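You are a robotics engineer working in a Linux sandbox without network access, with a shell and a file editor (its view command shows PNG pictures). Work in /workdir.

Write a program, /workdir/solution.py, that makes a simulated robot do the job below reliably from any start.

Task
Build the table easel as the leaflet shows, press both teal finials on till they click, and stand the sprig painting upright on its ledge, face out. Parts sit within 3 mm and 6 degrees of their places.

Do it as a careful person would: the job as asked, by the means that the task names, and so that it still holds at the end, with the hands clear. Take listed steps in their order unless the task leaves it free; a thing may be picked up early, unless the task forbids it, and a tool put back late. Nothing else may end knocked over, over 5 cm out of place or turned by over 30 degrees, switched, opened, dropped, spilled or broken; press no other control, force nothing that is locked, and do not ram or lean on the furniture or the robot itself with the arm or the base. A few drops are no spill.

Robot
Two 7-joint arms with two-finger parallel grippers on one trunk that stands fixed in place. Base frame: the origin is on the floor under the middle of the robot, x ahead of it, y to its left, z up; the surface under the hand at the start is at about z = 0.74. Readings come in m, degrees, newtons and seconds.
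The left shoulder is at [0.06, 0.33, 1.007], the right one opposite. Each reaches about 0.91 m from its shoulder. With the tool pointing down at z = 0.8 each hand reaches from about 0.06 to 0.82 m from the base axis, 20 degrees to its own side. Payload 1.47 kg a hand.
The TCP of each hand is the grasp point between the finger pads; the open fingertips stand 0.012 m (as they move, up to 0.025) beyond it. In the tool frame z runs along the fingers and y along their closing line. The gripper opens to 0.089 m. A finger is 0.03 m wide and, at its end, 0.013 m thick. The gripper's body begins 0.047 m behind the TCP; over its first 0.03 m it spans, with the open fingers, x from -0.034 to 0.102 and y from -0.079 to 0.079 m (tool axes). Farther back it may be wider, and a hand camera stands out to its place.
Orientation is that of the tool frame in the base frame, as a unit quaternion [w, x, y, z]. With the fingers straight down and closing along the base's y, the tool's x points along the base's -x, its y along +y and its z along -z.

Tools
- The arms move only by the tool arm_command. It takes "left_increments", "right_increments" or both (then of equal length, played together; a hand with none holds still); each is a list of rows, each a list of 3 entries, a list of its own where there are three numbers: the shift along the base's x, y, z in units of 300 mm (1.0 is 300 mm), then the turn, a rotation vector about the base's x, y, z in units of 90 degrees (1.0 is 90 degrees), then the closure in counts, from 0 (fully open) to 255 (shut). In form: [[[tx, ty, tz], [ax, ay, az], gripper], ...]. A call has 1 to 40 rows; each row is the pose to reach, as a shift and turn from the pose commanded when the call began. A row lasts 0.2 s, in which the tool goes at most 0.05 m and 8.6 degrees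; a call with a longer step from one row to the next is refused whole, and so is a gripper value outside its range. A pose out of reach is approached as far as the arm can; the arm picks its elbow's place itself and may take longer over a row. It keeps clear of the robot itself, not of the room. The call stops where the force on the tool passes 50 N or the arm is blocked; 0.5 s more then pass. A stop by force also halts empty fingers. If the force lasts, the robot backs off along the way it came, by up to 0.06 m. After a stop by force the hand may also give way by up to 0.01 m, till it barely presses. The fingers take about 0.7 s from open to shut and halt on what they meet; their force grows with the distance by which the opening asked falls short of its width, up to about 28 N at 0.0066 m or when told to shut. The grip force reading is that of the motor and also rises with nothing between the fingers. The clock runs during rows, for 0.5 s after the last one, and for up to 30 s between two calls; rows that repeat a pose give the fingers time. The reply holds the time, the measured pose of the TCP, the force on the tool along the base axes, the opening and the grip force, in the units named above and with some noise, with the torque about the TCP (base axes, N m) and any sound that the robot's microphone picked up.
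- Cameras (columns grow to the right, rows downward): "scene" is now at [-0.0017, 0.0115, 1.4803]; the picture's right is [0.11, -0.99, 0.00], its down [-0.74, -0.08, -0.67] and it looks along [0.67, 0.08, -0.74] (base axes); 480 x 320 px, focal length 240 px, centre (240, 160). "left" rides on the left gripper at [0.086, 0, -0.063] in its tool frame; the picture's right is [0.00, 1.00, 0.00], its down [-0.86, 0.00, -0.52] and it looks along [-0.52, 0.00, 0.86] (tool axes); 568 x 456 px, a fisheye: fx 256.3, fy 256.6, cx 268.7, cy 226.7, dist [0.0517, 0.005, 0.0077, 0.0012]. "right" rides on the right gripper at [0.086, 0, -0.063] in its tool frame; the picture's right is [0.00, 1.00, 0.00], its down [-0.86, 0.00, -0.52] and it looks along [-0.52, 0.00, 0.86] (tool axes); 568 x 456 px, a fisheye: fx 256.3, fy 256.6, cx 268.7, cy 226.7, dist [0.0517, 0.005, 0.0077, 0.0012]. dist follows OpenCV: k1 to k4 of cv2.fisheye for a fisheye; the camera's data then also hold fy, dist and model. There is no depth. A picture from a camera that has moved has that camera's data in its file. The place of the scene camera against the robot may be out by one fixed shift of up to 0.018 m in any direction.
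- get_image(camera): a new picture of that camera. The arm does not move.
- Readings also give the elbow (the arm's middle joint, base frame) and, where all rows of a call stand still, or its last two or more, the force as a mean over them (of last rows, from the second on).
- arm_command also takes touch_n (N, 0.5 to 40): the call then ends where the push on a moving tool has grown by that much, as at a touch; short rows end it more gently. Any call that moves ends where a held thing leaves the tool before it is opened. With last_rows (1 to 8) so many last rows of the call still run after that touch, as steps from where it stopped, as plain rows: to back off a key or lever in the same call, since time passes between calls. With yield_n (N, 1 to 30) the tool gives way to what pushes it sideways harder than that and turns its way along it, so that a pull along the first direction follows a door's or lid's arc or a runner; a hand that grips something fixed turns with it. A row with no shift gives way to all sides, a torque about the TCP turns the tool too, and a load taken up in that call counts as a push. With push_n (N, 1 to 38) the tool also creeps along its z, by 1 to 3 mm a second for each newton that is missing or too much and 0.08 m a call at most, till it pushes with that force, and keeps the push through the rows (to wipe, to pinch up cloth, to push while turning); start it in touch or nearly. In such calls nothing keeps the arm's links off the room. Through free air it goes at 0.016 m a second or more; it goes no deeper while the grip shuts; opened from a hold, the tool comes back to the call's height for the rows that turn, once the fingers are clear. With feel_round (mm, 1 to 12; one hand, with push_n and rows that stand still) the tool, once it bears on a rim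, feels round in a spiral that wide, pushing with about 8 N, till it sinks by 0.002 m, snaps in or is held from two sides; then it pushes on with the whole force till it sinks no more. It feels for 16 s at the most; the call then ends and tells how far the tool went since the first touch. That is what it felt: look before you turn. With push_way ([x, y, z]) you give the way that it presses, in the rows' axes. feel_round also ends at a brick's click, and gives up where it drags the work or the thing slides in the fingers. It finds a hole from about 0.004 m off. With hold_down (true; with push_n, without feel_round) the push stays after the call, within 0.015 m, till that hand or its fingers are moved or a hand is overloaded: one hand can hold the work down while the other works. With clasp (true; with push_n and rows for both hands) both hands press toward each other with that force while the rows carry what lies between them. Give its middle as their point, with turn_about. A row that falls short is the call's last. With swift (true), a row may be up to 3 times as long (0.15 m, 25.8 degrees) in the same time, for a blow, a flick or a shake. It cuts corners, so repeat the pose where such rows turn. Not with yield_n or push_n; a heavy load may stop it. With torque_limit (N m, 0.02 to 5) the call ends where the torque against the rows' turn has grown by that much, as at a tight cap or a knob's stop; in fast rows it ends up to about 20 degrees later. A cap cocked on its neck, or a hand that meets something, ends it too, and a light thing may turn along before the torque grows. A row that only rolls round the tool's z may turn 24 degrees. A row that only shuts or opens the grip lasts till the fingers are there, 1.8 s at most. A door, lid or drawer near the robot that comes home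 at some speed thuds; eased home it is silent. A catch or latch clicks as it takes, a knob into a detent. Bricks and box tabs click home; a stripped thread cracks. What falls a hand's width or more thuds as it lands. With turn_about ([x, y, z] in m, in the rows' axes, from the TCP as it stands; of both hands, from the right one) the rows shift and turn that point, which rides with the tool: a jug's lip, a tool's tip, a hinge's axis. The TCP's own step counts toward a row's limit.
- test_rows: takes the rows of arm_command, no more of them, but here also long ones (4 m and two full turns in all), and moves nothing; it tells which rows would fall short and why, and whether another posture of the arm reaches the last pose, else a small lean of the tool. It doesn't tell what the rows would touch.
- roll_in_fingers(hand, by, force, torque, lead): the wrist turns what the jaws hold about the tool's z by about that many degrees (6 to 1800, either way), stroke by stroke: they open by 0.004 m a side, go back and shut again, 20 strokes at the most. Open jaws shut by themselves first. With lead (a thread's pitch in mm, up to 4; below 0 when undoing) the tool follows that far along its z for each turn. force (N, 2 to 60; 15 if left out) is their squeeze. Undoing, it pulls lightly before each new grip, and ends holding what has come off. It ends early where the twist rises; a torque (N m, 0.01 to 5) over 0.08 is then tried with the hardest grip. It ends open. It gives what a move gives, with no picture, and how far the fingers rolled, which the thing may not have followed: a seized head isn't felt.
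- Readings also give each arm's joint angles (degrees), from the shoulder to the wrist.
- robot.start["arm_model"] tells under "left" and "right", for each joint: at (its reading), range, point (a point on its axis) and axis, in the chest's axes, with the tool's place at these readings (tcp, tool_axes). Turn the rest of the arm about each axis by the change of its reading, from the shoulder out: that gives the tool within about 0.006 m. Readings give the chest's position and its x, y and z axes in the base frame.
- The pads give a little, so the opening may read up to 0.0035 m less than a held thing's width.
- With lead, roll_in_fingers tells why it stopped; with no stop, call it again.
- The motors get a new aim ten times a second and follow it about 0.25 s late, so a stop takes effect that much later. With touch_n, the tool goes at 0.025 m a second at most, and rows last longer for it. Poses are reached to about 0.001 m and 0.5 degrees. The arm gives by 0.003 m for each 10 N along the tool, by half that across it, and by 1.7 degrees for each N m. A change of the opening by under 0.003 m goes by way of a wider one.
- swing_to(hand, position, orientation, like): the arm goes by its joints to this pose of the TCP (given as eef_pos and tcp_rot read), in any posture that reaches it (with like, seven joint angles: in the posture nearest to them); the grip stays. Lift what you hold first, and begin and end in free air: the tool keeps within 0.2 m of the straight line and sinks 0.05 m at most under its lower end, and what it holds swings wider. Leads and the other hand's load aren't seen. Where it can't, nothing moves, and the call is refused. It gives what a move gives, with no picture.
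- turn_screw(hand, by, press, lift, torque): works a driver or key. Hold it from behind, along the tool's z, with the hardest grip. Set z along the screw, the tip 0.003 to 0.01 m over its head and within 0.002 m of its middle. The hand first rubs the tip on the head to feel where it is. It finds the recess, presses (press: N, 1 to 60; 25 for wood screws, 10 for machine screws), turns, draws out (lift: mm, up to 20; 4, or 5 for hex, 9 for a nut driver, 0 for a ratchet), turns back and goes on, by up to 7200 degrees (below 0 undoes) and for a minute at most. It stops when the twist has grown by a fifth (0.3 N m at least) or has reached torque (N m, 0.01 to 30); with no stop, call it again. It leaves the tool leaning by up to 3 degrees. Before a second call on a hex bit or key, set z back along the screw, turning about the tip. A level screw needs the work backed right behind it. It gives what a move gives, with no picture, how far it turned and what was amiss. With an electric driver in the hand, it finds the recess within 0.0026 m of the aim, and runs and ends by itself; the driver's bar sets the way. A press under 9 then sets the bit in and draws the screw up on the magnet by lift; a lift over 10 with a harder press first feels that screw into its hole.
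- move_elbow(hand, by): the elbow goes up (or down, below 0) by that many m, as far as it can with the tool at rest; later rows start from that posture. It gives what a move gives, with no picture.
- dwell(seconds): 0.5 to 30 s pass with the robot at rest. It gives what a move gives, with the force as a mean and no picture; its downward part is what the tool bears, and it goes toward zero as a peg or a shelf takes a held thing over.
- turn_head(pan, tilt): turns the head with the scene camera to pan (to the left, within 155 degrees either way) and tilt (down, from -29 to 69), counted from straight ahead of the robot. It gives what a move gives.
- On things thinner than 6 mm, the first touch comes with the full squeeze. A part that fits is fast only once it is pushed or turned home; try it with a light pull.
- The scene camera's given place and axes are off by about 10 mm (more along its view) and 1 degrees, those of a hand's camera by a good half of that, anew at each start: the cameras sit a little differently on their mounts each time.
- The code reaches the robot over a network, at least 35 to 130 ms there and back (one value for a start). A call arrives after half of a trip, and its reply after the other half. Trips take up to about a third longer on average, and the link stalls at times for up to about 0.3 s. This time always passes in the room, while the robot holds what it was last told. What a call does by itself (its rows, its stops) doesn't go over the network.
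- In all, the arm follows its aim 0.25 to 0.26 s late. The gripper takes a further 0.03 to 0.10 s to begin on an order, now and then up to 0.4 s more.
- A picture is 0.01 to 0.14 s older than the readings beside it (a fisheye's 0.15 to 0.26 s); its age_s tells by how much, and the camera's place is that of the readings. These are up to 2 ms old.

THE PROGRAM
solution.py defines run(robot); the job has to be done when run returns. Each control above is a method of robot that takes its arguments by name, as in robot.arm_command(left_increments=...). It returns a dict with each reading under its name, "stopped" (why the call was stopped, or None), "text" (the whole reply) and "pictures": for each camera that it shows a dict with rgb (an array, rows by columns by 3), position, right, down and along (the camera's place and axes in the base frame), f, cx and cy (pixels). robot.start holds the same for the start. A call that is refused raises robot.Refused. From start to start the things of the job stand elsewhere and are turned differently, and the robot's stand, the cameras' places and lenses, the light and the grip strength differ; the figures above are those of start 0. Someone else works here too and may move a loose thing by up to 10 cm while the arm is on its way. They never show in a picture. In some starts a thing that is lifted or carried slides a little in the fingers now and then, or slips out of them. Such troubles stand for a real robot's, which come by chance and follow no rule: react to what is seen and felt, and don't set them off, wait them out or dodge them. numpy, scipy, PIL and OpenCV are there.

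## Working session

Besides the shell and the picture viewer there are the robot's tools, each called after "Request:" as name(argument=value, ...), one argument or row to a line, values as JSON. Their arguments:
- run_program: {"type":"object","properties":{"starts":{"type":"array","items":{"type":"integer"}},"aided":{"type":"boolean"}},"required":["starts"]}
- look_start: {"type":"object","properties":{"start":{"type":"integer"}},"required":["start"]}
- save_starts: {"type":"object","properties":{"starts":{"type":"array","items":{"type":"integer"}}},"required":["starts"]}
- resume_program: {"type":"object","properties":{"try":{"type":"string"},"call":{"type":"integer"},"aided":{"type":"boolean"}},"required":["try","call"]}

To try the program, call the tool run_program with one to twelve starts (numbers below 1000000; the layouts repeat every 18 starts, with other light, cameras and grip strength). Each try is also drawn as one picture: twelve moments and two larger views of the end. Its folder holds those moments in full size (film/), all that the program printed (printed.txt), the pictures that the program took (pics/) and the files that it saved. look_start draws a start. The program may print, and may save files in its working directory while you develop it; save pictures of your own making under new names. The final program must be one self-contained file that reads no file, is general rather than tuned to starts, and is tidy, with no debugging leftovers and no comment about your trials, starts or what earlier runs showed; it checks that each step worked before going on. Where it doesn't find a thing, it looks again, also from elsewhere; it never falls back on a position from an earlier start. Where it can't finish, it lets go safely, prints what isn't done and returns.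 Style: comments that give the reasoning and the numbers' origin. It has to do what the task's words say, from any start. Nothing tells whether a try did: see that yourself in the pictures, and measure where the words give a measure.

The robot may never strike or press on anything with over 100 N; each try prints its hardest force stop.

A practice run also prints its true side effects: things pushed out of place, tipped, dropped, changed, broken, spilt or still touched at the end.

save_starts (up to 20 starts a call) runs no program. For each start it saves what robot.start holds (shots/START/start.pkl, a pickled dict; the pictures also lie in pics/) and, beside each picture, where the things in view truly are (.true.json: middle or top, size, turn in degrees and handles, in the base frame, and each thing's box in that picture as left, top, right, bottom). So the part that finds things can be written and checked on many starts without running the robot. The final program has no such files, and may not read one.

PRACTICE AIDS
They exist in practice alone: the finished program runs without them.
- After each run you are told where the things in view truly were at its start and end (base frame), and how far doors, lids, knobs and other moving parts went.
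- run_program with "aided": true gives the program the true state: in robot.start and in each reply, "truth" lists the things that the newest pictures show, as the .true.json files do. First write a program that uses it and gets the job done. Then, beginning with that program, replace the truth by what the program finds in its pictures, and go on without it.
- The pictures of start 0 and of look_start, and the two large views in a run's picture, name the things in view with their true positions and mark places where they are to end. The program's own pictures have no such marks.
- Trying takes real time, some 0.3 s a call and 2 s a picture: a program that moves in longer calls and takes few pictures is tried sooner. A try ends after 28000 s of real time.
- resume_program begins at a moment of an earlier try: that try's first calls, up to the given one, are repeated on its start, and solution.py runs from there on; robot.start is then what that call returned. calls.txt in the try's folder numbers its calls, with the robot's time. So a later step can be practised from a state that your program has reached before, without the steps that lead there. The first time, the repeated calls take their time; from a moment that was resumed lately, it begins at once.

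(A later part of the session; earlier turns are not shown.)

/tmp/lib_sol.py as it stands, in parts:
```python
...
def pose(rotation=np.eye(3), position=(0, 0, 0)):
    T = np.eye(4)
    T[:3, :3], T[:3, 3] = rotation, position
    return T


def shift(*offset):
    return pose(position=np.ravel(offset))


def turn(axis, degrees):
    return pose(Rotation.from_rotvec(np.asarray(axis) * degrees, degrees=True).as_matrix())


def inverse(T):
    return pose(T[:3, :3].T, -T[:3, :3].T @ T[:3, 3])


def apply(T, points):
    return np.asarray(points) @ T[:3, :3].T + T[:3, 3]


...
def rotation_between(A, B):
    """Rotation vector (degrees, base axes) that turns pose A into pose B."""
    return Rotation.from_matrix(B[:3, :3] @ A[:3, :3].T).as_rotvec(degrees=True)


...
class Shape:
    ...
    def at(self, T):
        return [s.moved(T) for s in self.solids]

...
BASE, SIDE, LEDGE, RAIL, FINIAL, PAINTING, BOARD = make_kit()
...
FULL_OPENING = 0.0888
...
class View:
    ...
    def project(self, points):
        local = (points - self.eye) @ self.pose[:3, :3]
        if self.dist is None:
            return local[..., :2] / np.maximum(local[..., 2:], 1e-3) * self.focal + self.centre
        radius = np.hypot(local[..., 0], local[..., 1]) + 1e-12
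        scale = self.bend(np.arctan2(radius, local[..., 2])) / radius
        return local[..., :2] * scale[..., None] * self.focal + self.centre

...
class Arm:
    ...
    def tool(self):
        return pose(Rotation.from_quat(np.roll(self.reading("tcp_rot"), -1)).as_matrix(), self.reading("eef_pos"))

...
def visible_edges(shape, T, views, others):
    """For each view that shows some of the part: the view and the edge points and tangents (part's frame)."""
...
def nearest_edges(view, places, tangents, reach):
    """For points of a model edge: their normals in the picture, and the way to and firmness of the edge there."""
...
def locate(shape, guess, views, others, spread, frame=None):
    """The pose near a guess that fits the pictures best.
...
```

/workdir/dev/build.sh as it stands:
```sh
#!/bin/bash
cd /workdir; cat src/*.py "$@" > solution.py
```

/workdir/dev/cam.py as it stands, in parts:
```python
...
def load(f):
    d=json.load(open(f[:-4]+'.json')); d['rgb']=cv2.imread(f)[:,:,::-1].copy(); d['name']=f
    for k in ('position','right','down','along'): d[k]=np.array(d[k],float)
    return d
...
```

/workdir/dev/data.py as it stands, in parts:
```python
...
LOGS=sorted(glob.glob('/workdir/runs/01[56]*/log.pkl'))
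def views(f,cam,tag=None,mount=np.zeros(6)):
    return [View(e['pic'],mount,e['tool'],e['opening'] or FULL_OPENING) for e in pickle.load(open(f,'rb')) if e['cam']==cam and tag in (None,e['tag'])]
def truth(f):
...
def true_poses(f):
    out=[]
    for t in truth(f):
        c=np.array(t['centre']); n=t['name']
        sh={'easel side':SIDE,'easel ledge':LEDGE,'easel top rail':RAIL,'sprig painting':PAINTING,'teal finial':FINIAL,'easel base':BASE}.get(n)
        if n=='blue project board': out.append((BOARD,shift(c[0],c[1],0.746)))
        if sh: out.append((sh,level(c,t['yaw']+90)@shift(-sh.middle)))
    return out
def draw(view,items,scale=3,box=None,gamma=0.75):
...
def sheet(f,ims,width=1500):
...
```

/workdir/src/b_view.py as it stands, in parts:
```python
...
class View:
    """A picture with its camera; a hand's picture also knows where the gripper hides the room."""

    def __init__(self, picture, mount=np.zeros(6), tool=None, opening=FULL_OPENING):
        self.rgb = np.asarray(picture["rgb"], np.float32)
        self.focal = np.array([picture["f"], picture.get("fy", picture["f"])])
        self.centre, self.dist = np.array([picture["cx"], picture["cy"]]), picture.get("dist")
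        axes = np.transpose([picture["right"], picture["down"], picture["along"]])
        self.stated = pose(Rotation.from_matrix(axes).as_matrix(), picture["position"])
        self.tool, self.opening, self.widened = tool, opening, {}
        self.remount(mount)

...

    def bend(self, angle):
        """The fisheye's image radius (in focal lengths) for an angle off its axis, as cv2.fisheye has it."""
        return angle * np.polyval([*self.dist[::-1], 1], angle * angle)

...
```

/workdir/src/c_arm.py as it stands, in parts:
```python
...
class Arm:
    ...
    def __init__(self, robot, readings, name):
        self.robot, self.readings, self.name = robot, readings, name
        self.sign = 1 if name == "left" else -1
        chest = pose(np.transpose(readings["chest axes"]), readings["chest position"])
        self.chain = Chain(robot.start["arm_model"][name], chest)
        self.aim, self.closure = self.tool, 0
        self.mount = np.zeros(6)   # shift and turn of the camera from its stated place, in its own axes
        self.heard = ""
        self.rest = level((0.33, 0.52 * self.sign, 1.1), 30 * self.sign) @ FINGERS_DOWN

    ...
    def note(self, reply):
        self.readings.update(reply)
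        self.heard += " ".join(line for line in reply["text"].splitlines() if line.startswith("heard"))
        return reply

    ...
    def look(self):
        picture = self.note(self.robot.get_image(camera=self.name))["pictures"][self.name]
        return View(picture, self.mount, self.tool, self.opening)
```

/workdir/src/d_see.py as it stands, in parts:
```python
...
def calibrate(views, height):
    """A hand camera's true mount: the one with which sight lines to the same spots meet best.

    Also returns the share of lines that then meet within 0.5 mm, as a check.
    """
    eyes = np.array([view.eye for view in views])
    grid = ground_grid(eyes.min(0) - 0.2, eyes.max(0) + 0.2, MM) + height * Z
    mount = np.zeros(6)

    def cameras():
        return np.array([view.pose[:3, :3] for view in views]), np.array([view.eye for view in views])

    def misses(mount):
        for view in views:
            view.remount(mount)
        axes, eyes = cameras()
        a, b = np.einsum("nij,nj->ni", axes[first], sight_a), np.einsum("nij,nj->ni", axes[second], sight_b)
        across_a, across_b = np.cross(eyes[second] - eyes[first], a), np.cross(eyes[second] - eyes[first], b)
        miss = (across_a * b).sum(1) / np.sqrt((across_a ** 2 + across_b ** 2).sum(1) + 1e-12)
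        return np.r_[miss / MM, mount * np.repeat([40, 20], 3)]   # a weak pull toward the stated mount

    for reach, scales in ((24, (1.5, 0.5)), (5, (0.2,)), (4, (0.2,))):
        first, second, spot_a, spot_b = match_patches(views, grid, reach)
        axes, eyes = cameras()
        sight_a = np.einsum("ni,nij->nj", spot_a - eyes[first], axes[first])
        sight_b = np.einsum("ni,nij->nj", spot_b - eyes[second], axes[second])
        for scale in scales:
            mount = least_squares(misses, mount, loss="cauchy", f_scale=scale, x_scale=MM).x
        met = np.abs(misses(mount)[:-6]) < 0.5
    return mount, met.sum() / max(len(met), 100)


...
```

```bash
cd /workdir/dev; cat > t4.py <<'E'
from data import *
M=pickle.load(open('mounts.pkl','rb'))
for f in LOGS[:8]:
    TP=true_poses(f)
    for cam in ('left','right'):
        V=views(f,cam,None,M[f,cam])
        R=np.array([v.tool[:3,:3] for v in V]); d=np.array([v.stated[:3,3]-v.tool[:3,3] for v in V])
        A=np.concatenate([R,np.tile(np.eye(3),(len(V),1,1))],2).reshape(-1,6)
        x=np.linalg.lstsq(A,d.ravel(),rcond=None)[0]
        sh,T=[p for p in TP if p[0] is BASE][0]
        others=[s for o,P in TP if P is not T and o is not BOARD for s in o.at(P)]
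        t=time.time(); fit=locate(sh,shift(0.004,-0.005,0)@T@turn(Z,3),V,others,(8,8,3,1,1,5)); t=time.time()-t
        each=[locate(sh,fit.pose,[v],others,(2,2,0.01,0.01,0.01,1)) for v in V[3:]]
        print(f.split('/')[-2],cam,'b',x[3:]*1000,'err',(fit.pose-T)[:3,3]*1000,rotation_between(T,fit.pose),round(fit.support,2),round(t,1),' each',*[np.round((e.pose-fit.pose)[:2,3]*1000,1) for e in each])
E
python3 t4.py
```

```text
015_start1 left b [ 1.04 -0.93  0.04] err [ 1.06 -0.78 -4.5 ] [ 0.11 -0.12 -0.11] 0.74 2.0  each [-0.  -0.5] [ 1.3 -0.9] [ 0.9 -1. ] [0.  0.7] [-0.4  0.3] [ 0.9 -0. ]
015_start1 right b [-0.99  0.33  0.3 ] err [-1.69  0.98 -1.91] [-0.06 -0.27 -0.  ] 0.75 1.5  each [-0.3  0.6] [0.2 0.7] [-0.5  1.1] [ 0.2 -0.6] [-0.2 -0.3] [ 0.2 -0. ]
015_start12 left b [-0.3   0.96 -0.5 ] err [-0.27  1.1  -0.75] [ 0.16 -0.04  0.04] 0.82 1.4  each [0.2 0. ] [0.3 0.1] [-0.9  0.1] [ 0.2 -0.1] [-0.1  0.1] [-0.5 -0. ]
015_start12 right b [ 0.41 -0.67 -0.07] err [ 0.28 -0.39 -1.21] [-0.01 -0.41 -0.12] 0.77 1.4  each [0.5 0.5] [0.7 0.1] [-0.3  0.6] [-0.3 -0.5] [ 0. -1.] [-0.2  0.2]
015_start7 left b [ 1.11 -0.66 -0.79] err [ 0.59 -0.82 -0.77] [ 0.03 -0.34 -0.1 ] 0.77 1.3  each [0.2 0.3] [0.1 0.7] [-0.5 -0. ] [-0.  -0.3] [-0.   0.5] [ 0.2 -0.6]
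015_start7 right b [-0.85  0.31  0.31] err [-0.49  0.26 -0.81] [-0.07 -0.1  -0.1 ] 0.81 1.7  each [0.1 0.5] [ 0.4 -0.2] [-1.1  0.4] [-0.8 -0.1] [ 0.2 -0.5] [-0.2 -0. ]
016_start0 left b [ 0.15 -1.04  0.27] err [-0.07 -1.66 -1.69] [0.14 0.09 0.  ] 0.82 1.5  each [-0.4 -0.2] [0.2 0.1] [-0.7 -0.1] [0.5 0.3] [-0.3  0.4] [ 0.2 -0.4]
016_start0 right b [-0.41  0.81  0.06] err [-1.08  0.78 -2.21] [-0.03 -0.31 -0.08] 0.81 1.7  each [-0.2  0.3] [0.1 0.1] [-0.1  0. ] [-0.2 -0.2] [ 0.5 -0.2] [0.  0.3]
016_start11 left b [ 0.87 -0.68 -0.48] err [ 1.02 -0.89 -1.53] [ 0.03 -0.04  0.12] 0.78 1.6  each [0.2 0.4] [0.1 0.3] [-0.4 -0.1] [-0.  -0.2] [-0.6  0.2] [ 0.2 -0.3]
016_start11 right b [-0.9   0.4   0.24] err [-1.16  0.53  0.7 ] [ 0.01 -0.72  0.08] 0.74 1.6  each [0.9 0.3] [ 0.5 -0.1] [-0.2  0.1] [-0.1 -0.4] [ 0.5 -0.2] [-0.9  0.3]
016_start13 left b [-0.82  0.85 -0.49] err [-0.9   0.68 -1.47] [ 0.06 -0.28  0.12] 0.8 1.6  each [ 0.4 -0. ] [0.4 0.1] [-0.2 -0.5] [-0.   0.1] [-0.5  0.4] [ 0.1 -0.9]
016_start13 right b [ 0.87 -0.36  0.22] err [ 1.06  0.26 -2.48] [-0.31 -0.01  0.05] 0.73 1.5  each [-0.4 -0. ] [0.2 0.1] [-0.7  0.5] [ 0.6 -0.7] [-0.4  0.1] [ 0.5 -1.1]
016_start14 left b [-0.74 -0.84 -0.34] err [-0.5  -0.8  -2.26] [ 0.23 -0.75 -0.08] 0.81 1.8  each [-0.1 -0.2] [ 0.4 -0.2] [ 0.1 -0.4] [0.  0.3] [-0.8  0.6] [ 0.2 -0.2]
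016_start14 right b [ 0.37  0.79 -0.21] err [ 0.88  1.27 -1.22] [-0.03  0.02 -0.13] 0.76 2.3  each [-0.1  0.1] [ 0.6 -0.1] [-0.8 -0.1] [-1.4 -0.8] [-0.  -0.8] [0.4 0.4]
016_start15 left b [ 0.88 -0.05 -0.16] err [ 0.34 -0.05 -0.69] [ 0.02 -0.51 -0.06] 0.68 2.1  each [ 0.2 -0.1] [ 0.8 -0. ] [0.3 0.1] [-0.8  0. ] [0.3 1.7] [-1.1 -0.7]
016_start15 right b [-0.64 -0.15  0.34] err [-0.86  0.47 -2.55] [-0.07 -0.69  0.01] 0.73 1.8  each [ 0.4 -0.1] [ 0.9 -0.1] [0.3 0.5] [-0.2 -0.1] [-0.3 -1.3] [0.3 0.6]
```

```bash
cd /workdir
python3 - <<'E'
s=open('src/b_view.py').read()
a=s.index('    def __init__'); b=s.index('    def bend')
s=s[:a]+'''    def __init__(self, picture, tool=None, opening=FULL_OPENING, mount=None):
        self.rgb = np.asarray(picture["rgb"], np.float32)
        self.focal = np.array([picture["f"], picture.get("fy", picture["f"])])
        self.centre, self.dist = np.array([picture["cx"], picture["cy"]]), picture.get("dist")
        axes = np.transpose([picture["right"], picture["down"], picture["along"]])
        self.pose = pose(Rotation.from_matrix(axes).as_matrix(), picture["position"])
        self.tool, self.opening, self.widened = tool, opening, {}
        if mount is not None:
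            self.remount(mount)

    def remount(self, mount):
        """Place the camera by the tool's reading and its mount: that is truer than its stated place."""
        self.pose = self.tool @ mount

    @property
    def eye(self):
        return self.pose[:3, 3]

'''+s[b:]
open('src/b_view.py','w').write(s)
s=open('src/d_see.py').read()
s=s.replace('''    mount = np.zeros(6)

''','''    stated, change = inverse(views[0].tool) @ views[0].pose, np.zeros(6)

    def mount(change):
        return stated @ shift(change[:3]) @ turn(change[3:], np.degrees(1))

''')
s=s.replace('''    def misses(mount):
        for view in views:
            view.remount(mount)
''','''    def misses(change):
        for view in views:
            view.remount(mount(change))
''').replace("mount * np.repeat([40, 20], 3)","change * np.repeat([25, 20], 3)").replace("mount = least_squares(misses, mount,","change = least_squares(misses, change,").replace("misses(mount)[:-6]","misses(change)[:-6]").replace("return mount, met.sum()","return mount(change), met.sum()")
open('src/d_see.py','w').write(s)
s=open('src/c_arm.py').read()
s=s.replace("self.mount = np.zeros(6)   # shift and turn of the camera from its stated place, in its own axes","self.mount = None   # the camera's pose in the tool frame, once calibrated")
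s=s.replace('''        picture = self.note(self.robot.get_image(camera=self.name))["pictures"][self.name]
        return View(picture, self.mount, self.tool, self.opening)''','''        self.robot.dwell(seconds=0.5)   # a picture is a quarter second old: the arm must have been at rest by then
        picture = self.note(self.robot.get_image(camera=self.name))["pictures"][self.name]
        return View(picture, self.tool, self.opening, self.mount)''')
open('src/c_arm.py','w').write(s)
s=open('dev/data.py').read()
s=s.replace("mount=np.zeros(6)):","mount=None):").replace("View(e['pic'],mount,e['tool'],e['opening'] or FULL_OPENING)","View(e['pic'],e['tool'],e['opening'] or FULL_OPENING,mount)")
open('dev/data.py','w').write(s)
E
cd dev; cat > t_cal.py <<'E'
from data import *
from multiprocessing import Pool
cv2.setNumThreads(1)
def job(a):
    f,cam=a
    t=time.time(); m,q=calibrate(views(f,cam,'high'),0.746); t=time.time()-t
    V=views(f,cam); m2,q2=calibrate(V,0.746)
    TP=true_poses(f); sh,T=[p for p in TP if p[0] is BASE][0]
    others=[s for o,P in TP if P is not T and o is not BOARD for s in o.at(P)]
    fit=locate(sh,T,V,others,(2,2,3,1,1,1))
    print(f.split('/')[-2],cam,m[:3,3]*1000,round(q,2),round(t,1),'| all',(m2-m)[:3,3]*1000,rotation_between(m,m2),round(q2,2),'base',(fit.pose-T)[:3,3]*1000,rotation_between(T,fit.pose),round(fit.support,2),flush=True)
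    return a,m2
with Pool(2) as p: out=dict(p.map(job,[(f,c) for f in LOGS for c in ('left','right')],1))
pickle.dump(out,open('/workdir/dev/mounts.pkl','wb'))
E
OMP_NUM_THREADS=1 OPENBLAS_NUM_THREADS=1 python3 t_cal.py
```

```text
015_start1 left [ 88.03  -2.01 -55.99] 0.77 6.8 | all [-0.19 -1.41 -1.8 ] [-0.18  0.01 -0.04] 0.67 base [ 0.34  0.03 -2.96] [ 0.01 -0.18  0.01] 0.76
015_start1 right [ 90.02   2.8  -67.17] 0.87 7.7 | all [ 0.51 -0.3   0.3 ] [-0.05 -0.09 -0.  ] 0.84 base [-0.56  0.29  0.69] [-0.14 -0.52 -0.05] 0.78
015_start12 left [ 74.41   5.12 -49.68] 0.82 4.9 | all [-0.52 -0.37  0.19] [-0.09  0.05  0.01] 0.85 base [-0.05 -0.05 -1.61] [ 0.12 -0.31  0.13] 0.81
015_start12 right [ 87.37  -2.73 -65.93] 0.71 6.2 | all [-0.96 -0.51 -0.89] [-0.05  0.08 -0.03] 0.69 base [-0.11  0.26 -0.2 ] [ 0.01 -0.28 -0.06] 0.74
015_start7 left [ 81.92  -0.99 -55.14] 0.77 5.5 | all [ 0.6  -1.33  1.4 ] [-0.17 -0.05 -0.12] 0.86 base [-0.29  0.14 -1.82] [ 0.04 -0.46  0.06] 0.77
015_start7 right [ 81.76   1.21 -64.19] 0.88 6.2 | all [-0.24 -0.41 -0.66] [-0.05  0.03 -0.04] 0.87 base [ 0.24 -0.18 -1.39] [-0.05 -0.2  -0.01] 0.81
016_start0 left [ 76.48  -3.28 -62.38] 0.77 5.4 | all [ 0.78 -0.07  2.32] [-0.15 -0.19  0.17] 0.76 base [ 0.12 -0.33 -0.07] [ 0.06 -0.04 -0.08] 0.83
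016_start0 right [ 92.61  -0.23 -66.03] 0.81 5.3 | all [-0.62 -0.05 -0.78] [ 0.01  0.05 -0.01] 0.83 base [-0.17  0.03 -2.21] [-0.07 -0.34 -0.06] 0.83
016_start11 left [ 90.39  -0.42 -76.64] 0.73 5.6 | all [-0.83 -1.7  -0.14] [-0.2   0.11 -0.15] 0.79 base [-0.33  0.14 -0.93] [ 0.05 -0.45 -0.05] 0.76
016_start11 right [ 86.5    5.7  -53.59] 0.9 6.5 | all [ 0.2  -0.15  0.81] [-0.02 -0.01  0.02] 0.83 base [-0.07  0.1  -0.81] [ 0.02 -0.35  0.03] 0.78
016_start13 left [ 87.78  -4.05 -67.96] 0.87 5.3 | all [-0.94 -0.35 -0.93] [-0.06  0.15  0.01] 0.84 base [-0.37  0.24  0.35] [ 0.11 -0.49  0.08] 0.79
016_start13 right [ 82.2   -3.38 -64.65] 0.7 5.7 | all [ 0.14  1.33 -1.26] [ 0.22 -0.1   0.  ] 0.71 base [-0.18  0.11 -0.2 ] [-0.12 -0.11 -0.01] 0.79
016_start14 left [ 88.83  -0.52 -69.2 ] 0.81 6.2 | all [-0.78 -0.74 -0.95] [-0.11  0.1  -0.05] 0.8 base [-0.37  0.15  0.19] [ 0.2  -0.76 -0.08] 0.81
016_start14 right [ 81.09   0.13 -60.92] 0.91 6.7 | all [ 0.09  0.1  -0.4 ] [ 0.02 -0.02 -0.01] 0.78 base [ 0.28  0.21 -0.97] [ 0.02 -0.27 -0.13] 0.75
016_start15 left [ 87.35   4.33 -63.24] 0.59 5.1 | all [2.89 0.23 2.48] [ 0.08 -0.5  -0.07] 0.72 base [-0.22 -0.25 -1.14] [ 0.12 -0.05  0.06] 0.78
016_start15 right [ 91.23   5.21 -59.17] 0.81 6.1 | all [ 0.29 -0.64  0.26] [-0.09 -0.07 -0.01] 0.83 base [-0.15  0.2  -0.8 ] [-0.09 -0.69 -0.12] 0.77
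016_start2 left [ 82.92   2.26 -59.16] 0.83 6.0 | all [-0.33 -0.97  0.97] [-0.14  0.03 -0.06] 0.79 base [-0.16 -0.06 -0.91] [ 0.06 -0.31 -0.15] 0.78
016_start2 right [ 84.35   2.   -63.97] 0.91 7.0 | all [ 0.08 -0.44  0.29] [-0.07 -0.01  0.  ] 0.87 base [-0.03 -0.06 -1.1 ] [ 0.   -0.3  -0.04] 0.78
016_start3 left [ 86.29   1.34 -68.9 ] 0.88 6.3 | all [-0.75 -0.88 -0.2 ] [-0.13  0.12 -0.03] 0.88 base [-0.31  0.16  0.12] [ 0.01 -0.39  0.04] 0.8
016_start4 left [ 80.02  -1.89 -61.93] 0.72 6.5 | all [ 1.02 -0.6   1.82] [-0.09 -0.11  0.01] 0.68 base [-0.01 -0.06 -0.71] [ 0.08 -0.03  0.01] 0.8
016_start3 right [ 84.79   3.1  -70.55] 0.95 8.6 | all [-0.44 -0.45 -0.17] [-0.07  0.06 -0.  ] 0.91 base [ 0.32  0.13 -1.17] [ 0.04 -0.15 -0.04] 0.8
016_start5 left [ 78.74   1.28 -66.05] 0.86 6.8 | all [ 2.28 -0.84  1.51] [-0.14 -0.4   0.02] 0.82 base [-0.27 -0.02 -0.01] [ 0.06 -0.17  0.07] 0.82
016_start4 right [ 87.35   1.81 -71.66] 0.83 9.1 | all [-0.94 -0.78 -0.12] [-0.11  0.12 -0.02] 0.8 base [ 0.23  0.28 -1.35] [ 0.02 -0.18 -0.05] 0.8
016_start5 right [ 89.46   3.88 -64.96] 0.86 7.2 | all [-0.24 -0.82  0.25] [-0.1   0.03 -0.02] 0.81 base [-0.14  0.18 -0.61] [-0.13 -0.47 -0.03] 0.82
016_start6 left [ 85.99   1.03 -60.49] 0.86 6.7 | all [ 0.35 -0.08  0.97] [-0.02 -0.05 -0.01] 0.85 base [ 0.05 -0.28 -0.85] [ 0.1  -0.28 -0.  ] 0.81
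016_start9 left [ 92.8   -3.89 -76.24] 0.55 6.0 | all [ 0.38 -1.3   1.04] [-0.18 -0.04 -0.03] 0.75 base [ 0.01  0.04 -0.63] [ 0.04 -0.47 -0.02] 0.8
016_start6 right [ 85.07   1.56 -56.47] 0.84 7.9 | all [-0.65  0.14 -1.7 ] [ 0.01  0.07 -0.01] 0.79 base [-0.25  0.1  -0.38] [-0.02 -0.19 -0.03] 0.76
016_start9 right [ 82.75   0.69 -61.26] 0.92 7.4 | all [ 0.03 -0.6  -0.15] [-0.08 -0.02 -0.02] 0.86 base [-0.05  0.01 -0.25] [-0.1  -0.11 -0.11] 0.81
```

```bash
cd /workdir/dev; cat > t5.py <<'E'
from data import *
M=pickle.load(open('mounts.pkl','rb'))
ims=[]
for f in (LOGS[2],LOGS[3],LOGS[10],LOGS[11]):
    TP=true_poses(f)
    V=views(f,'left',None,M[f,'left'])+views(f,'right',None,M[f,'right'])
    out=[]
    for sh,T in TP:
        others=[s for o,P in TP if P is not T for s in o.at(P)]
        if sh is not BOARD: others=[s for o,P in TP if P is not T for s in (o.at(P)[1:] if o is BOARD else o.at(P))]
        fit=locate(sh,T,V,others,(2,2,2,1,1,1)); out.append((sh,fit.pose))
        print(f.split('/')[-2],sh.name,(apply(fit.pose,sh.middle)-apply(T,sh.middle))*1000,rotation_between(T,fit.pose),round(fit.support,2),fit.count)
    if f==LOGS[2]:
        ims=[draw(V[i],out,3,b) for i,b in ((6,(40,0,530,240)),(16,(100,0,480,260)))]
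sheet('../pics/a.png',ims)
E
python3 t5.py
```

```text
015_start7 side [-0.24  0.15 -1.31] [-0.06  0.21  0.1 ] 0.68 2104
015_start7 side [ 0.02 -0.06 -0.79] [-0.13  0.23 -0.35] 0.71 2256
015_start7 ledge [ 0.16  0.86 -0.73] [ 2.17  0.73 -0.31] 0.71 2024
015_start7 rail [ 0.06 -0.26 -1.09] [-0.91  0.02  0.13] 0.82 2594
015_start7 painting [ 0.28 -0.31 -1.21] [-0.11 -0.55  0.33] 0.73 1295
015_start7 finial [-0.04  0.06 -1.16] [-0.17 -0.61  0.07] 0.7 550
015_start7 finial [-0.04 -0.32 -0.75] [ 0.33 -0.27 -0.01] 0.76 565
015_start7 base [ 0.02 -0.01 -1.69] [-0.04 -0.25  0.02] 0.78 4942
015_start7 board [ 0.32  0.1  -1.6 ] [-0.06  0.08  0.02] 0.85 7470
016_start0 side [ 0.16 -0.21  0.23] [-0.01  0.18  0.  ] 0.68 2146
016_start0 side [-0.14 -0.35 -1.13] [-0.19  0.22 -0.16] 0.66 2243
016_start0 ledge [ 0.55 -0.29  0.53] [-0.07 -1.04 -0.39] 0.65 2433
016_start0 rail [-0.05 -0.39 -0.19] [-0.17 -0.16  0.46] 0.76 2382
016_start0 painting [ 0.16 -0.55 -1.66] [-0.15 -0.25  0.25] 0.71 1381
016_start0 finial [ 0.49  0.03 -1.28] [-0.16 -0.05 -0.01] 0.63 388
016_start0 finial [-0.24 -0.06 -0.23] [ 0.1  -0.01  0.  ] 0.64 682
016_start0 base [ 0.01 -0.25 -1.2 ] [-0.09 -0.31 -0.09] 0.74 4910
016_start0 board [ 0.23 -0.05 -0.93] [ 0.08  0.03 -0.03] 0.74 7720
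016_start4 side [ 0.88 -0.21  0.08] [ 0.03  0.15 -0.26] 0.63 2063
016_start4 side [ 0.06 -0.17 -0.74] [-0.    0.2   0.03] 0.71 2205
016_start4 ledge [-0.28  0.42  0.62] [ 0.09  1.83 -0.17] 0.6 2696
016_start4 rail [ 0.44  0.19 -0.72] [-0.06 -0.56 -0.69] 0.81 1328
016_start4 painting [ 0.5  -0.55 -1.47] [-0.   -0.47  0.24] 0.73 1346
016_start4 finial [-0.16  0.35 -0.7 ] [ 0.17  0.16 -0.  ] 0.65 372
016_start4 finial [ 0.39  0.08 -0.4 ] [-0.09  0.13 -0.  ] 0.69 435
016_start4 base [ 0.15  0.03 -0.96] [ 0.05 -0.13 -0.01] 0.79 4965
016_start4 board [ 0.29 -0.07 -0.93] [0.08 0.04 0.01] 0.81 7579
016_start5 side [0.86 0.14 0.47] [0.22 0.22 0.52] 0.73 2142
016_start5 side [-0.09  0.02  0.2 ] [0.03 0.14 0.1 ] 0.73 2254
016_start5 ledge [0.06 0.5  1.26] [ 1.17  0.47 -0.16] 0.72 2203
016_start5 rail [-0.05  0.11  0.2 ] [-0.01  0.15  0.39] 0.86 2475
016_start5 painting [ 0.06 -0.02 -0.58] [-0.08 -0.39  0.19] 0.76 1267
016_start5 finial [ 0.11  0.58 -0.33] [-0.11 -0.05 -0.02] 0.73 369
016_start5 finial [-0.02  0.15  0.54] [-0.07 -0.2  -0.  ] 0.72 593
016_start5 base [-0.15  0.03 -0.31] [ 0.02 -0.3   0.03] 0.81 4976
016_start5 board [ 0.28  0.25 -0.35] [0.01 0.12 0.01] 0.83 7547
```

View /workdir/pics/a.png

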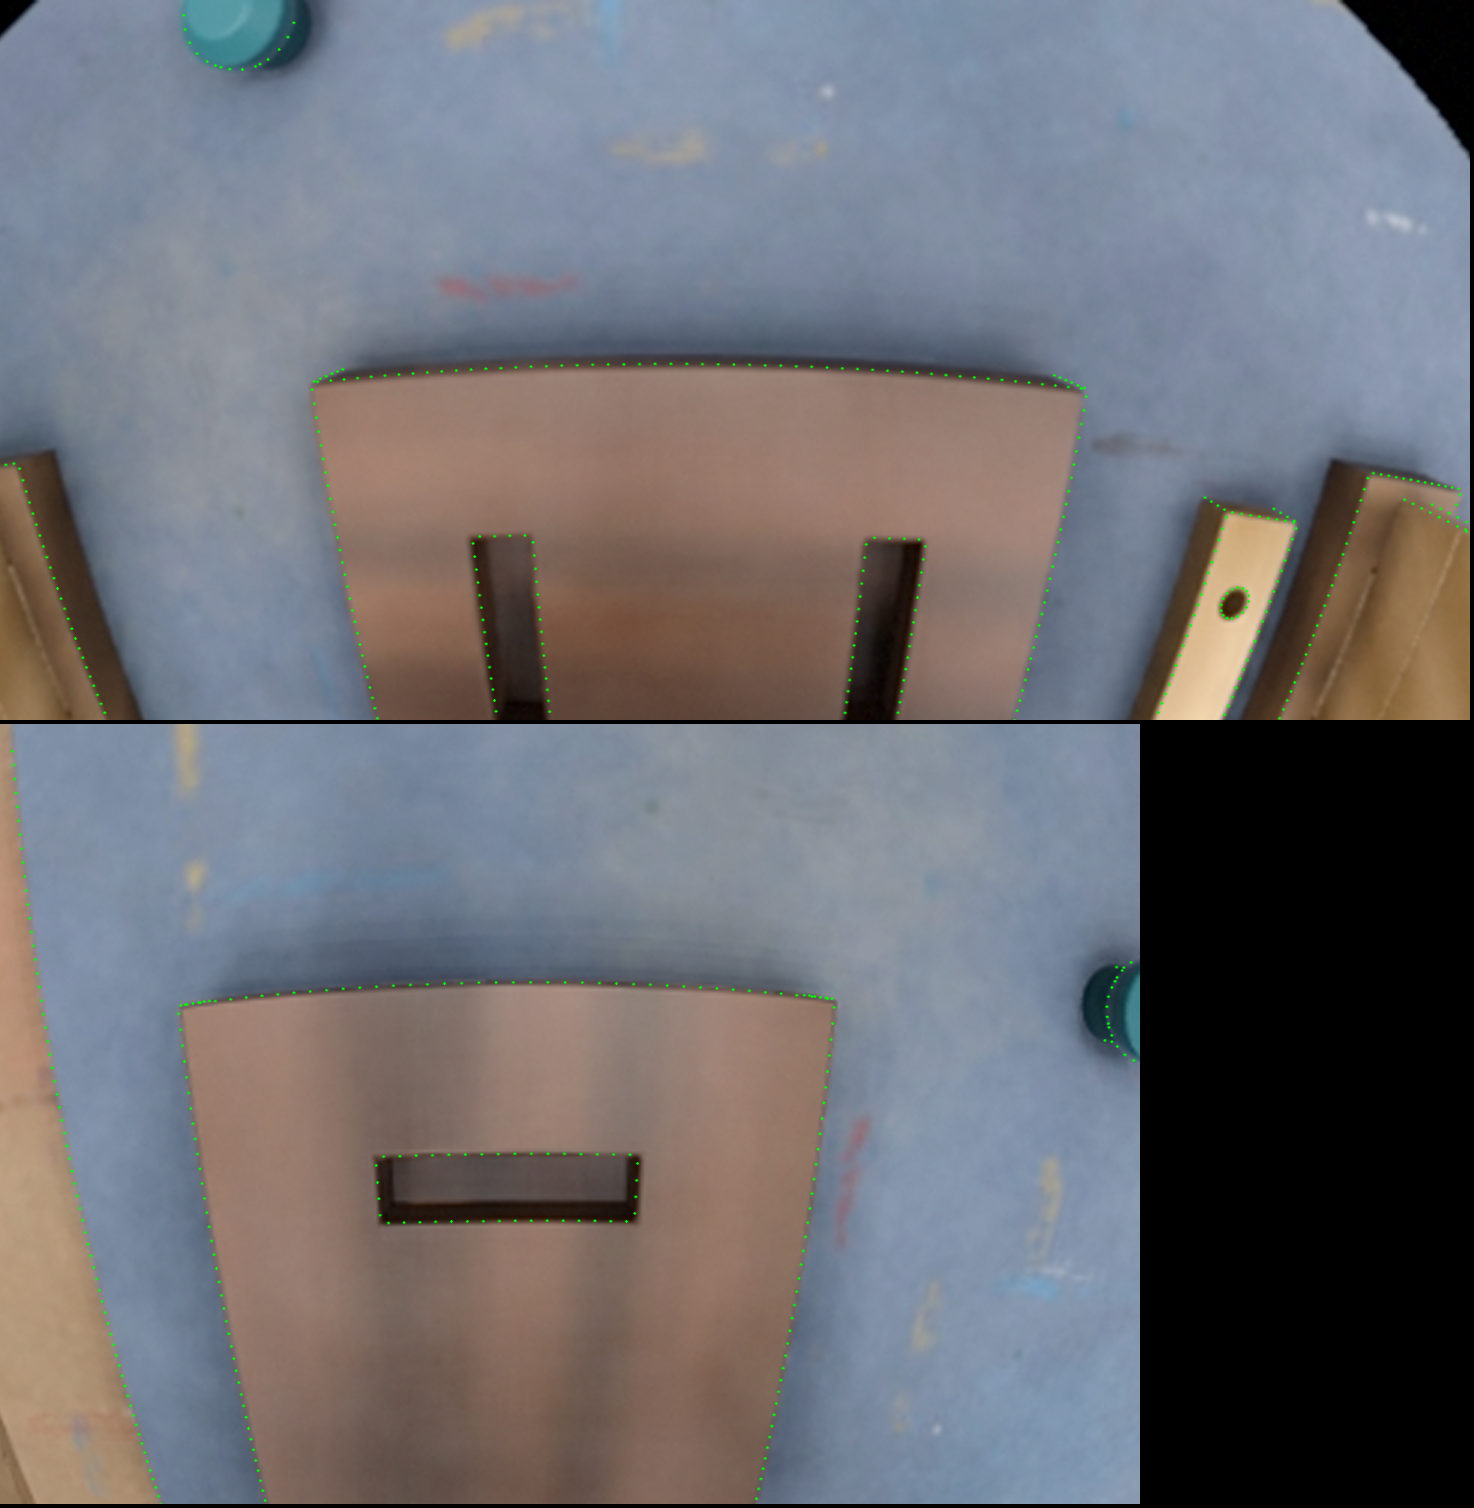

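```bash
cd /workdir/dev; cat > t6.py <<'E'
from data import *
import collections
M=pickle.load(open('mounts.pkl','rb'))
acc=collections.defaultdict(list)
for f in LOGS[:12]:
    TP=true_poses(f)
    V=views(f,'left',None,M[f,'left'])+views(f,'right',None,M[f,'right'])
    bT=[T for s,T in TP if s is BOARD][0]
    dz=locate(BOARD,bT,V,[],(1,1,2,.1,.1,.5)).pose[2,3]-0.746
    for sh,T in TP:
        if sh in (FINIAL,BOARD): continue
        others=[s for o,P in TP if P is not T for s in (o.at(P)[1:] if o is BOARD else o.at(P))]
        T=locate(sh,shift(0,0,dz)@T,V,others,(0.7,0.7,0.05,0.02,0.02,0.5)).pose
        for v,p,t in visible_edges(sh,T,V,others):
            if np.linalg.norm(v.eye-T[:3,3])>0.36: continue
            P=apply(T,p); n,o,fm=nearest_edges(v,P,t@T[:3,:3].T,1.3)
            J=np.stack([((v.project(P+1e-4*T[:3,k])-v.project(P))*n).sum(1)/0.1 for k in range(3)],1)
            for i in range(len(p)):
                a=np.abs(t[i]); q=p[i]*1000
                r=np.hypot(q[0],abs(q[1])-42)
                if sh in (LEDGE,RAIL) and r<5.5: key=('hole',np.sign(q[1]),round(q[2]))
                elif a.max()>0.999: key=tuple('*' if a[k]>0.9 else round(q[k],1) for k in range(3))
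                else: key=('slope',np.round(t[i],2).tolist().__str__(),round(q[1]))
                acc[sh.name,key].append((*J[i],o[i],fm[i]))
for k in sorted(acc,key=str):
    a=np.array(acc[k])
    if len(a)<60: continue
    w=np.sqrt(a[:,4]); x=np.zeros(3)
    for _ in range(8):
        ww=w/(1+((a[:,3]-a[:,:3]@x)/0.7)**2)
        x=np.linalg.lstsq(np.vstack([a[:,:3]*ww[:,None],np.eye(3)*0.6]),np.r_[a[:,3]*ww,0,0,0],rcond=None)[0]
    print(k,len(a),'firm',a[:,4].mean().round(2),x.round(1))
E
python3 t6.py
```

```text
('base', ('*', np.float64(-35.4), np.float64(0.0))) 2304 firm 0.99 [-0.   0.2  0.6]
('base', ('*', np.float64(-48.6), np.float64(0.0))) 2304 firm 0.99 [ 0.  -0.2 -0. ]
('base', ('*', np.float64(-80.0), np.float64(-18.0))) 1321 firm 0.96 [ 0.   0.7 -0.3]
('base', ('*', np.float64(-80.0), np.float64(0.0))) 5760 firm 0.93 [-0.   0.5  0.7]
('base', ('*', np.float64(35.4), np.float64(0.0))) 2304 firm 0.98 [ 0.  -0.2  0.4]
('base', ('*', np.float64(48.6), np.float64(0.0))) 2304 firm 0.99 [-0.   0.3 -0.3]
('base', ('*', np.float64(80.0), np.float64(-18.0))) 1360 firm 0.97 [-0.  -0.7 -0.5]
('base', ('*', np.float64(80.0), np.float64(0.0))) 5760 firm 0.94 [ 0.1 -0.5  0.7]
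('base', (np.float64(-24.6), '*', np.float64(0.0))) 1152 firm 0.99 [-0.4 -0.  -0.4]
('base', (np.float64(-60.0), '*', np.float64(-18.0))) 1272 firm 0.98 [ 0.4 -0.  -1.6]
('base', (np.float64(-60.0), '*', np.float64(0.0))) 7325 firm 0.95 [0.4 0.1 0.2]
('base', (np.float64(-60.0), np.float64(-80.0), '*')) 214 firm 0.82 [-0.1  0.3 -0. ]
('base', (np.float64(-60.0), np.float64(80.0), '*')) 214 firm 0.83 [ 0.1 -0.3 -0. ]
('base', (np.float64(24.6), '*', np.float64(0.0))) 1152 firm 0.99 [ 0.3  0.  -0.3]
('base', (np.float64(60.0), '*', np.float64(-18.0))) 2544 firm 0.97 [-0.1  0.  -0.1]
('base', (np.float64(60.0), '*', np.float64(0.0))) 7632 firm 0.95 [-0.4  0.1  0.8]
('base', (np.float64(60.0), np.float64(-80.0), '*')) 350 firm 0.88 [ 0.1  0.2 -0. ]
('base', (np.float64(60.0), np.float64(80.0), '*')) 360 firm 0.87 [-0.1  0.   0. ]
('ledge', ('*', np.float64(-75.0), np.float64(0.0))) 72 firm 0.96 [-0.   0.2 -0.9]
('ledge', ('*', np.float64(-75.0), np.float64(10.0))) 183 firm 0.84 [0.  0.  1.6]
('ledge', ('*', np.float64(75.0), np.float64(0.0))) 125 firm 0.97 [-0.   0.1 -0.7]
('ledge', ('*', np.float64(75.0), np.float64(10.0))) 209 firm 0.93 [0.  0.5 2.1]
('ledge', ('hole', np.float64(-1.0), 10)) 463 firm 0.97 [-0.   0.   1.6]
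('ledge', ('hole', np.float64(1.0), 10)) 498 firm 0.98 [0.  0.3 1.6]
('ledge', (np.float64(-10.5), '*', np.float64(10.0))) 778 firm 0.99 [-0.3 -0.   0.1]
('ledge', (np.float64(-10.5), '*', np.float64(21.0))) 1550 firm 0.86 [ 0.6 -0.1 -2.5]
('ledge', (np.float64(-16.5), '*', np.float64(0.0))) 819 firm 0.95 [-0.6 -0.   1. ]
('ledge', (np.float64(-16.5), '*', np.float64(21.0))) 1534 firm 0.97 [-0.2 -0.1 -0.6]
('ledge', (np.float64(-16.5), np.float64(-75.0), '*')) 88 firm 0.71 [-0.6  0.2  0. ]
('ledge', (np.float64(-16.5), np.float64(75.0), '*')) 83 firm 0.67 [-0.4 -0.1  0. ]
('ledge', (np.float64(10.5), '*', np.float64(0.0))) 771 firm 0.98 [-0.6 -0.  -0.3]
('ledge', (np.float64(10.5), '*', np.float64(10.0))) 1583 firm 0.98 [-0.4 -0.1  1.4]
('painting', ('*', np.float64(-51.0), np.float64(0.0))) 61 firm 0.97 [-0.   0.3 -0.1]
('painting', ('*', np.float64(-51.0), np.float64(102.0))) 131 firm 0.94 [ 0.   0.3 -0.2]
('painting', ('*', np.float64(51.0), np.float64(102.0))) 144 firm 0.97 [ 0.  -0.3  0.1]
('painting', (np.float64(-6.0), '*', np.float64(0.0))) 264 firm 0.91 [ 0.1 -0.   1.9]
('painting', (np.float64(-6.0), '*', np.float64(102.0))) 1224 firm 0.93 [-0.4  0.  -0. ]
('painting', (np.float64(-6.0), np.float64(-51.0), '*')) 816 firm 0.85 [-0.1  0.7 -0. ]
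('painting', (np.float64(-6.0), np.float64(51.0), '*')) 1224 firm 0.93 [ 0.2 -0.2  0. ]
('painting', (np.float64(6.0), '*', np.float64(102.0))) 1069 firm 0.97 [-0.5  0.   0.4]
('painting', (np.float64(6.0), np.float64(-51.0), '*')) 85 firm 0.86 [ 0.2  0.5 -0. ]
('painting', (np.float64(6.0), np.float64(51.0), '*')) 408 firm 0.92 [-1. -0. -0.]
('rail', ('*', np.float64(-66.0), np.float64(0.0))) 175 firm 0.94 [-0.   0.   1.3]
('rail', ('*', np.float64(-66.0), np.float64(12.0))) 428 firm 0.98 [ 0.  -0.   0.3]
('rail', ('*', np.float64(66.0), np.float64(0.0))) 102 firm 0.94 [-0.   0.1  1.3]
('rail', ('*', np.float64(66.0), np.float64(12.0))) 385 firm 0.98 [0.  0.  0.5]
('rail', ('hole', np.float64(-1.0), 12)) 892 firm 0.99 [ 0.2 -0.1  0.3]
('rail', ('hole', np.float64(1.0), 12)) 822 firm 0.99 [0.  0.1 0.3]
('rail', (np.float64(-12.0), '*', np.float64(0.0))) 1156 firm 0.98 [ 0.3 -0.   0.1]
('rail', (np.float64(-12.0), '*', np.float64(12.0))) 2360 firm 0.99 [-0.2 -0.1 -0.1]
('rail', (np.float64(-12.0), np.float64(-66.0), '*')) 115 firm 0.67 [0.6 0.1 0. ]
('rail', (np.float64(-12.0), np.float64(66.0), '*')) 101 firm 0.89 [ 0.5 -0.1  0. ]
('rail', (np.float64(12.0), '*', np.float64(0.0))) 1458 firm 0.97 [-0.2 -0.   0.2]
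('rail', (np.float64(12.0), '*', np.float64(12.0))) 2429 firm 0.99 [ 0.1 -0.1  0.1]
('rail', (np.float64(12.0), np.float64(-66.0), '*')) 136 firm 0.69 [-0.   0.2 -0. ]
('rail', (np.float64(12.0), np.float64(66.0), '*')) 130 firm 0.79 [-0.3 -0.1  0. ]
('side', ('*', np.float64(-6.0), np.float64(150.0))) 757 firm 0.91 [-0.  -0.1  0.4]
('side', ('*', np.float64(-6.0), np.float64(22.0))) 1700 firm 0.93 [-0.  -0.2  0.1]
('side', ('*', np.float64(6.0), np.float64(150.0))) 744 firm 0.97 [ 0.  -0.2  0.4]
('side', ('*', np.float64(6.0), np.float64(22.0))) 1720 firm 0.94 [-0.   0.   0.3]
('side', ('slope', '[-0.07, 0.0, 1.0]', -6)) 3841 firm 0.83 [-0.1  0.3  0. ]
('side', ('slope', '[-0.07, 0.0, 1.0]', 6)) 3775 firm 0.93 [-0.2 -0.2  0. ]
('side', ('slope', '[-0.2, -0.98, 0.0]', -1)) 75 firm 0.75 [ 0.  -0.   1.4]
('side', ('slope', '[-0.2, -0.98, 0.0]', 0)) 62 firm 0.96 [-0.5  0.1  1.5]
('side', ('slope', '[-0.2, -0.98, 0.0]', 1)) 189 firm 0.66 [-0.1  0.   0.3]
('side', ('slope', '[-0.2, 0.98, 0.0]', -1)) 99 firm 0.9 [-0.  -0.   1.1]
('side', ('slope', '[-0.2, 0.98, 0.0]', 1)) 227 firm 0.97 [-0.2 -0.   1.1]
('side', ('slope', '[-0.25, 0.0, -0.97]', -6)) 4086 firm 0.83 [0.1 0.3 0. ]
('side', ('slope', '[-0.25, 0.0, -0.97]', 6)) 4296 firm 0.88 [ 0.2 -0.1 -0.1]
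('side', ('slope', '[-0.56, -0.83, 0.0]', -2)) 87 firm 0.74 [ 0.2 -0.1  1.2]
('side', ('slope', '[-0.56, -0.83, 0.0]', 2)) 174 firm 0.86 [-0.1  0.   1.9]
('side', ('slope', '[-0.56, 0.83, 0.0]', -2)) 99 firm 0.87 [0.1 0.  0.9]
('side', ('slope', '[-0.56, 0.83, 0.0]', 2)) 211 firm 0.9 [-0.2 -0.1  0.9]
('side', ('slope', '[-0.83, -0.56, 0.0]', -3)) 75 firm 0.86 [ 0.  -0.   0.9]
('side', ('slope', '[-0.83, -0.56, 0.0]', 3)) 168 firm 0.95 [-0.1  0.1  1.5]
('side', ('slope', '[-0.83, 0.56, 0.0]', -3)) 95 firm 0.88 [0.1 0.1 0.7]
('side', ('slope', '[-0.83, 0.56, 0.0]', 3)) 202 firm 0.88 [-0. -0.  1.]
('side', ('slope', '[-0.98, -0.2, 0.0]', -4)) 75 firm 0.93 [ 0.  -0.1  0.8]
('side', ('slope', '[-0.98, -0.2, 0.0]', 4)) 168 firm 0.96 [-0.   0.1  1.1]
('side', ('slope', '[-0.98, 0.2, 0.0]', -4)) 87 firm 0.89 [-0.  -0.   0.6]
('side', ('slope', '[-0.98, 0.2, 0.0]', 4)) 169 firm 0.96 [0.  0.1 1. ]
('side', ('slope', '[0.2, -0.98, 0.0]', -1)) 196 firm 0.6 [-0.1 -0.   0.6]
('side', ('slope', '[0.2, -0.98, 0.0]', 1)) 75 firm 0.75 [ 0.  -0.   1.2]
('side', ('slope', '[0.2, 0.98, 0.0]', -1)) 231 firm 0.96 [-0.3  0.1  0.8]
('side', ('slope', '[0.2, 0.98, 0.0]', 1)) 99 firm 0.94 [ 0.1 -0.   0.9]
('side', ('slope', '[0.56, -0.83, 0.0]', -1)) 61 firm 0.97 [-0.3 -0.2  0.8]
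('side', ('slope', '[0.56, -0.83, 0.0]', -2)) 173 firm 0.79 [-0.1 -0.   1.8]
('side', ('slope', '[0.56, -0.83, 0.0]', 2)) 86 firm 0.72 [0.1 0.1 1.1]
('side', ('slope', '[0.56, 0.83, 0.0]', -2)) 222 firm 0.87 [-0.2  0.1  0.5]
('side', ('slope', '[0.56, 0.83, 0.0]', 2)) 99 firm 0.92 [-0.  0.  1.]
('side', ('slope', '[0.83, -0.56, 0.0]', -2)) 65 firm 0.97 [-0.3 -0.5  0.5]
('side', ('slope', '[0.83, -0.56, 0.0]', -3)) 169 firm 0.92 [-0.2 -0.3  1.5]
('side', ('slope', '[0.83, -0.56, 0.0]', 3)) 75 firm 0.87 [0.  0.  1.1]
('side', ('slope', '[0.83, 0.56, 0.0]', -3)) 210 firm 0.88 [-0.1  0.2  0.4]
('side', ('slope', '[0.83, 0.56, 0.0]', 3)) 96 firm 0.9 [ 0. -0.  1.]
('side', ('slope', '[0.98, -0.2, 0.0]', -2)) 65 firm 0.96 [-0.  -0.1  1.1]
('side', ('slope', '[0.98, -0.2, 0.0]', -4)) 169 firm 0.95 [-0.1 -0.5  1.3]
('side', ('slope', '[0.98, -0.2, 0.0]', 4)) 75 firm 0.94 [-0.  -0.2  0.9]
('side', ('slope', '[0.98, 0.2, 0.0]', -4)) 178 firm 0.94 [ 0.1 -0.3  1.1]
('side', ('slope', '[0.98, 0.2, 0.0]', 4)) 87 firm 0.85 [ 0.  -0.2  0.9]
('side', (np.float64(-17.5), '*', np.float64(22.0))) 223 firm 0.91 [-0.5  0.   1.3]
('side', (np.float64(-17.5), '*', np.float64(38.0))) 356 firm 0.79 [-0.4  0.  -3.1]
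('side', (np.float64(-17.5), np.float64(-6.0), '*')) 505 firm 0.82 [-0.2  0.7  0. ]
('side', (np.float64(-17.5), np.float64(6.0), '*')) 506 firm 0.86 [-0.2 -0.8 -0. ]
('side', (np.float64(-24.5), np.float64(0.0), '*')) 68 firm 0.95 [-0.4  0.7 -0. ]
('side', (np.float64(-24.8), np.float64(-1.5), '*')) 90 firm 0.96 [-0.5 -0.1 -0. ]
('side', (np.float64(-24.8), np.float64(1.5), '*')) 76 firm 0.92 [-0.  -0.8 -0. ]
('side', (np.float64(-25.7), np.float64(-2.8), '*')) 66 firm 0.78 [-0.1  0.3  0. ]
('side', (np.float64(-25.7), np.float64(2.8), '*')) 72 firm 0.71 [-0.1  0.1 -0. ]
('side', (np.float64(-31.3), np.float64(-2.8), '*')) 72 firm 0.61 [ 0.1 -0.2 -0. ]
('side', (np.float64(-31.3), np.float64(2.8), '*')) 70 firm 0.79 [0.1 0.5 0. ]
('side', (np.float64(-32.2), np.float64(-1.5), '*')) 92 firm 0.91 [-0.  0.  0.]
('side', (np.float64(-32.2), np.float64(1.5), '*')) 93 firm 0.97 [-0.6 -0.7  0. ]
('side', (np.float64(-45.5), '*', np.float64(22.0))) 894 firm 0.92 [-0.3  0.   0.2]
('side', (np.float64(-45.5), np.float64(-6.0), '*')) 732 firm 0.81 [-0.3  0.7 -0. ]
('side', (np.float64(-45.5), np.float64(6.0), '*')) 757 firm 0.84 [-0.6 -0.9 -0. ]
('side', (np.float64(12.0), '*', np.float64(150.0))) 477 firm 0.92 [0.  0.  0.3]
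('side', (np.float64(20.0), np.float64(0.0), '*')) 168 firm 0.78 [ 0.2  0.6 -0. ]
('side', (np.float64(20.3), np.float64(-1.5), '*')) 152 firm 0.81 [ 0.2 -0.2  0. ]
('side', (np.float64(20.3), np.float64(1.5), '*')) 168 firm 0.97 [ 0.6  0.6 -0. ]
('side', (np.float64(21.2), np.float64(-2.8), '*')) 133 firm 0.86 [ 0.7 -0.1  0. ]
('side', (np.float64(21.2), np.float64(2.8), '*')) 126 firm 0.92 [ 0.1 -0.1 -0. ]
('side', (np.float64(25.5), np.float64(-3.7), '*')) 77 firm 0.91 [-0.3 -0.2 -0. ]
('side', (np.float64(25.5), np.float64(3.7), '*')) 84 firm 0.95 [-0.1  0.2  0. ]
('side', (np.float64(26.8), np.float64(-2.8), '*')) 84 firm 0.88 [-0.   0.2  0. ]
('side', (np.float64(26.8), np.float64(2.8), '*')) 84 firm 0.81 [ 0.1 -0.1 -0. ]
('side', (np.float64(27.7), np.float64(-1.5), '*')) 175 firm 0.91 [-0. -0. -0.]
('side', (np.float64(27.7), np.float64(1.5), '*')) 144 firm 0.91 [ 0.3 -0.6 -0. ]
('side', (np.float64(28.0), np.float64(0.0), '*')) 140 firm 0.89 [-0. -0.  0.]
('side', (np.float64(36.0), '*', np.float64(150.0))) 430 firm 0.9 [0.  0.  0.5]
('side', (np.float64(45.5), '*', np.float64(22.0))) 382 firm 0.77 [-0.1 -0.  -0.5]
('side', (np.float64(45.5), np.float64(-6.0), '*')) 819 firm 0.78 [-0.2  0.4 -0. ]
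('side', (np.float64(45.5), np.float64(6.0), '*')) 855 firm 0.83 [-0.3 -0.8  0. ]
```

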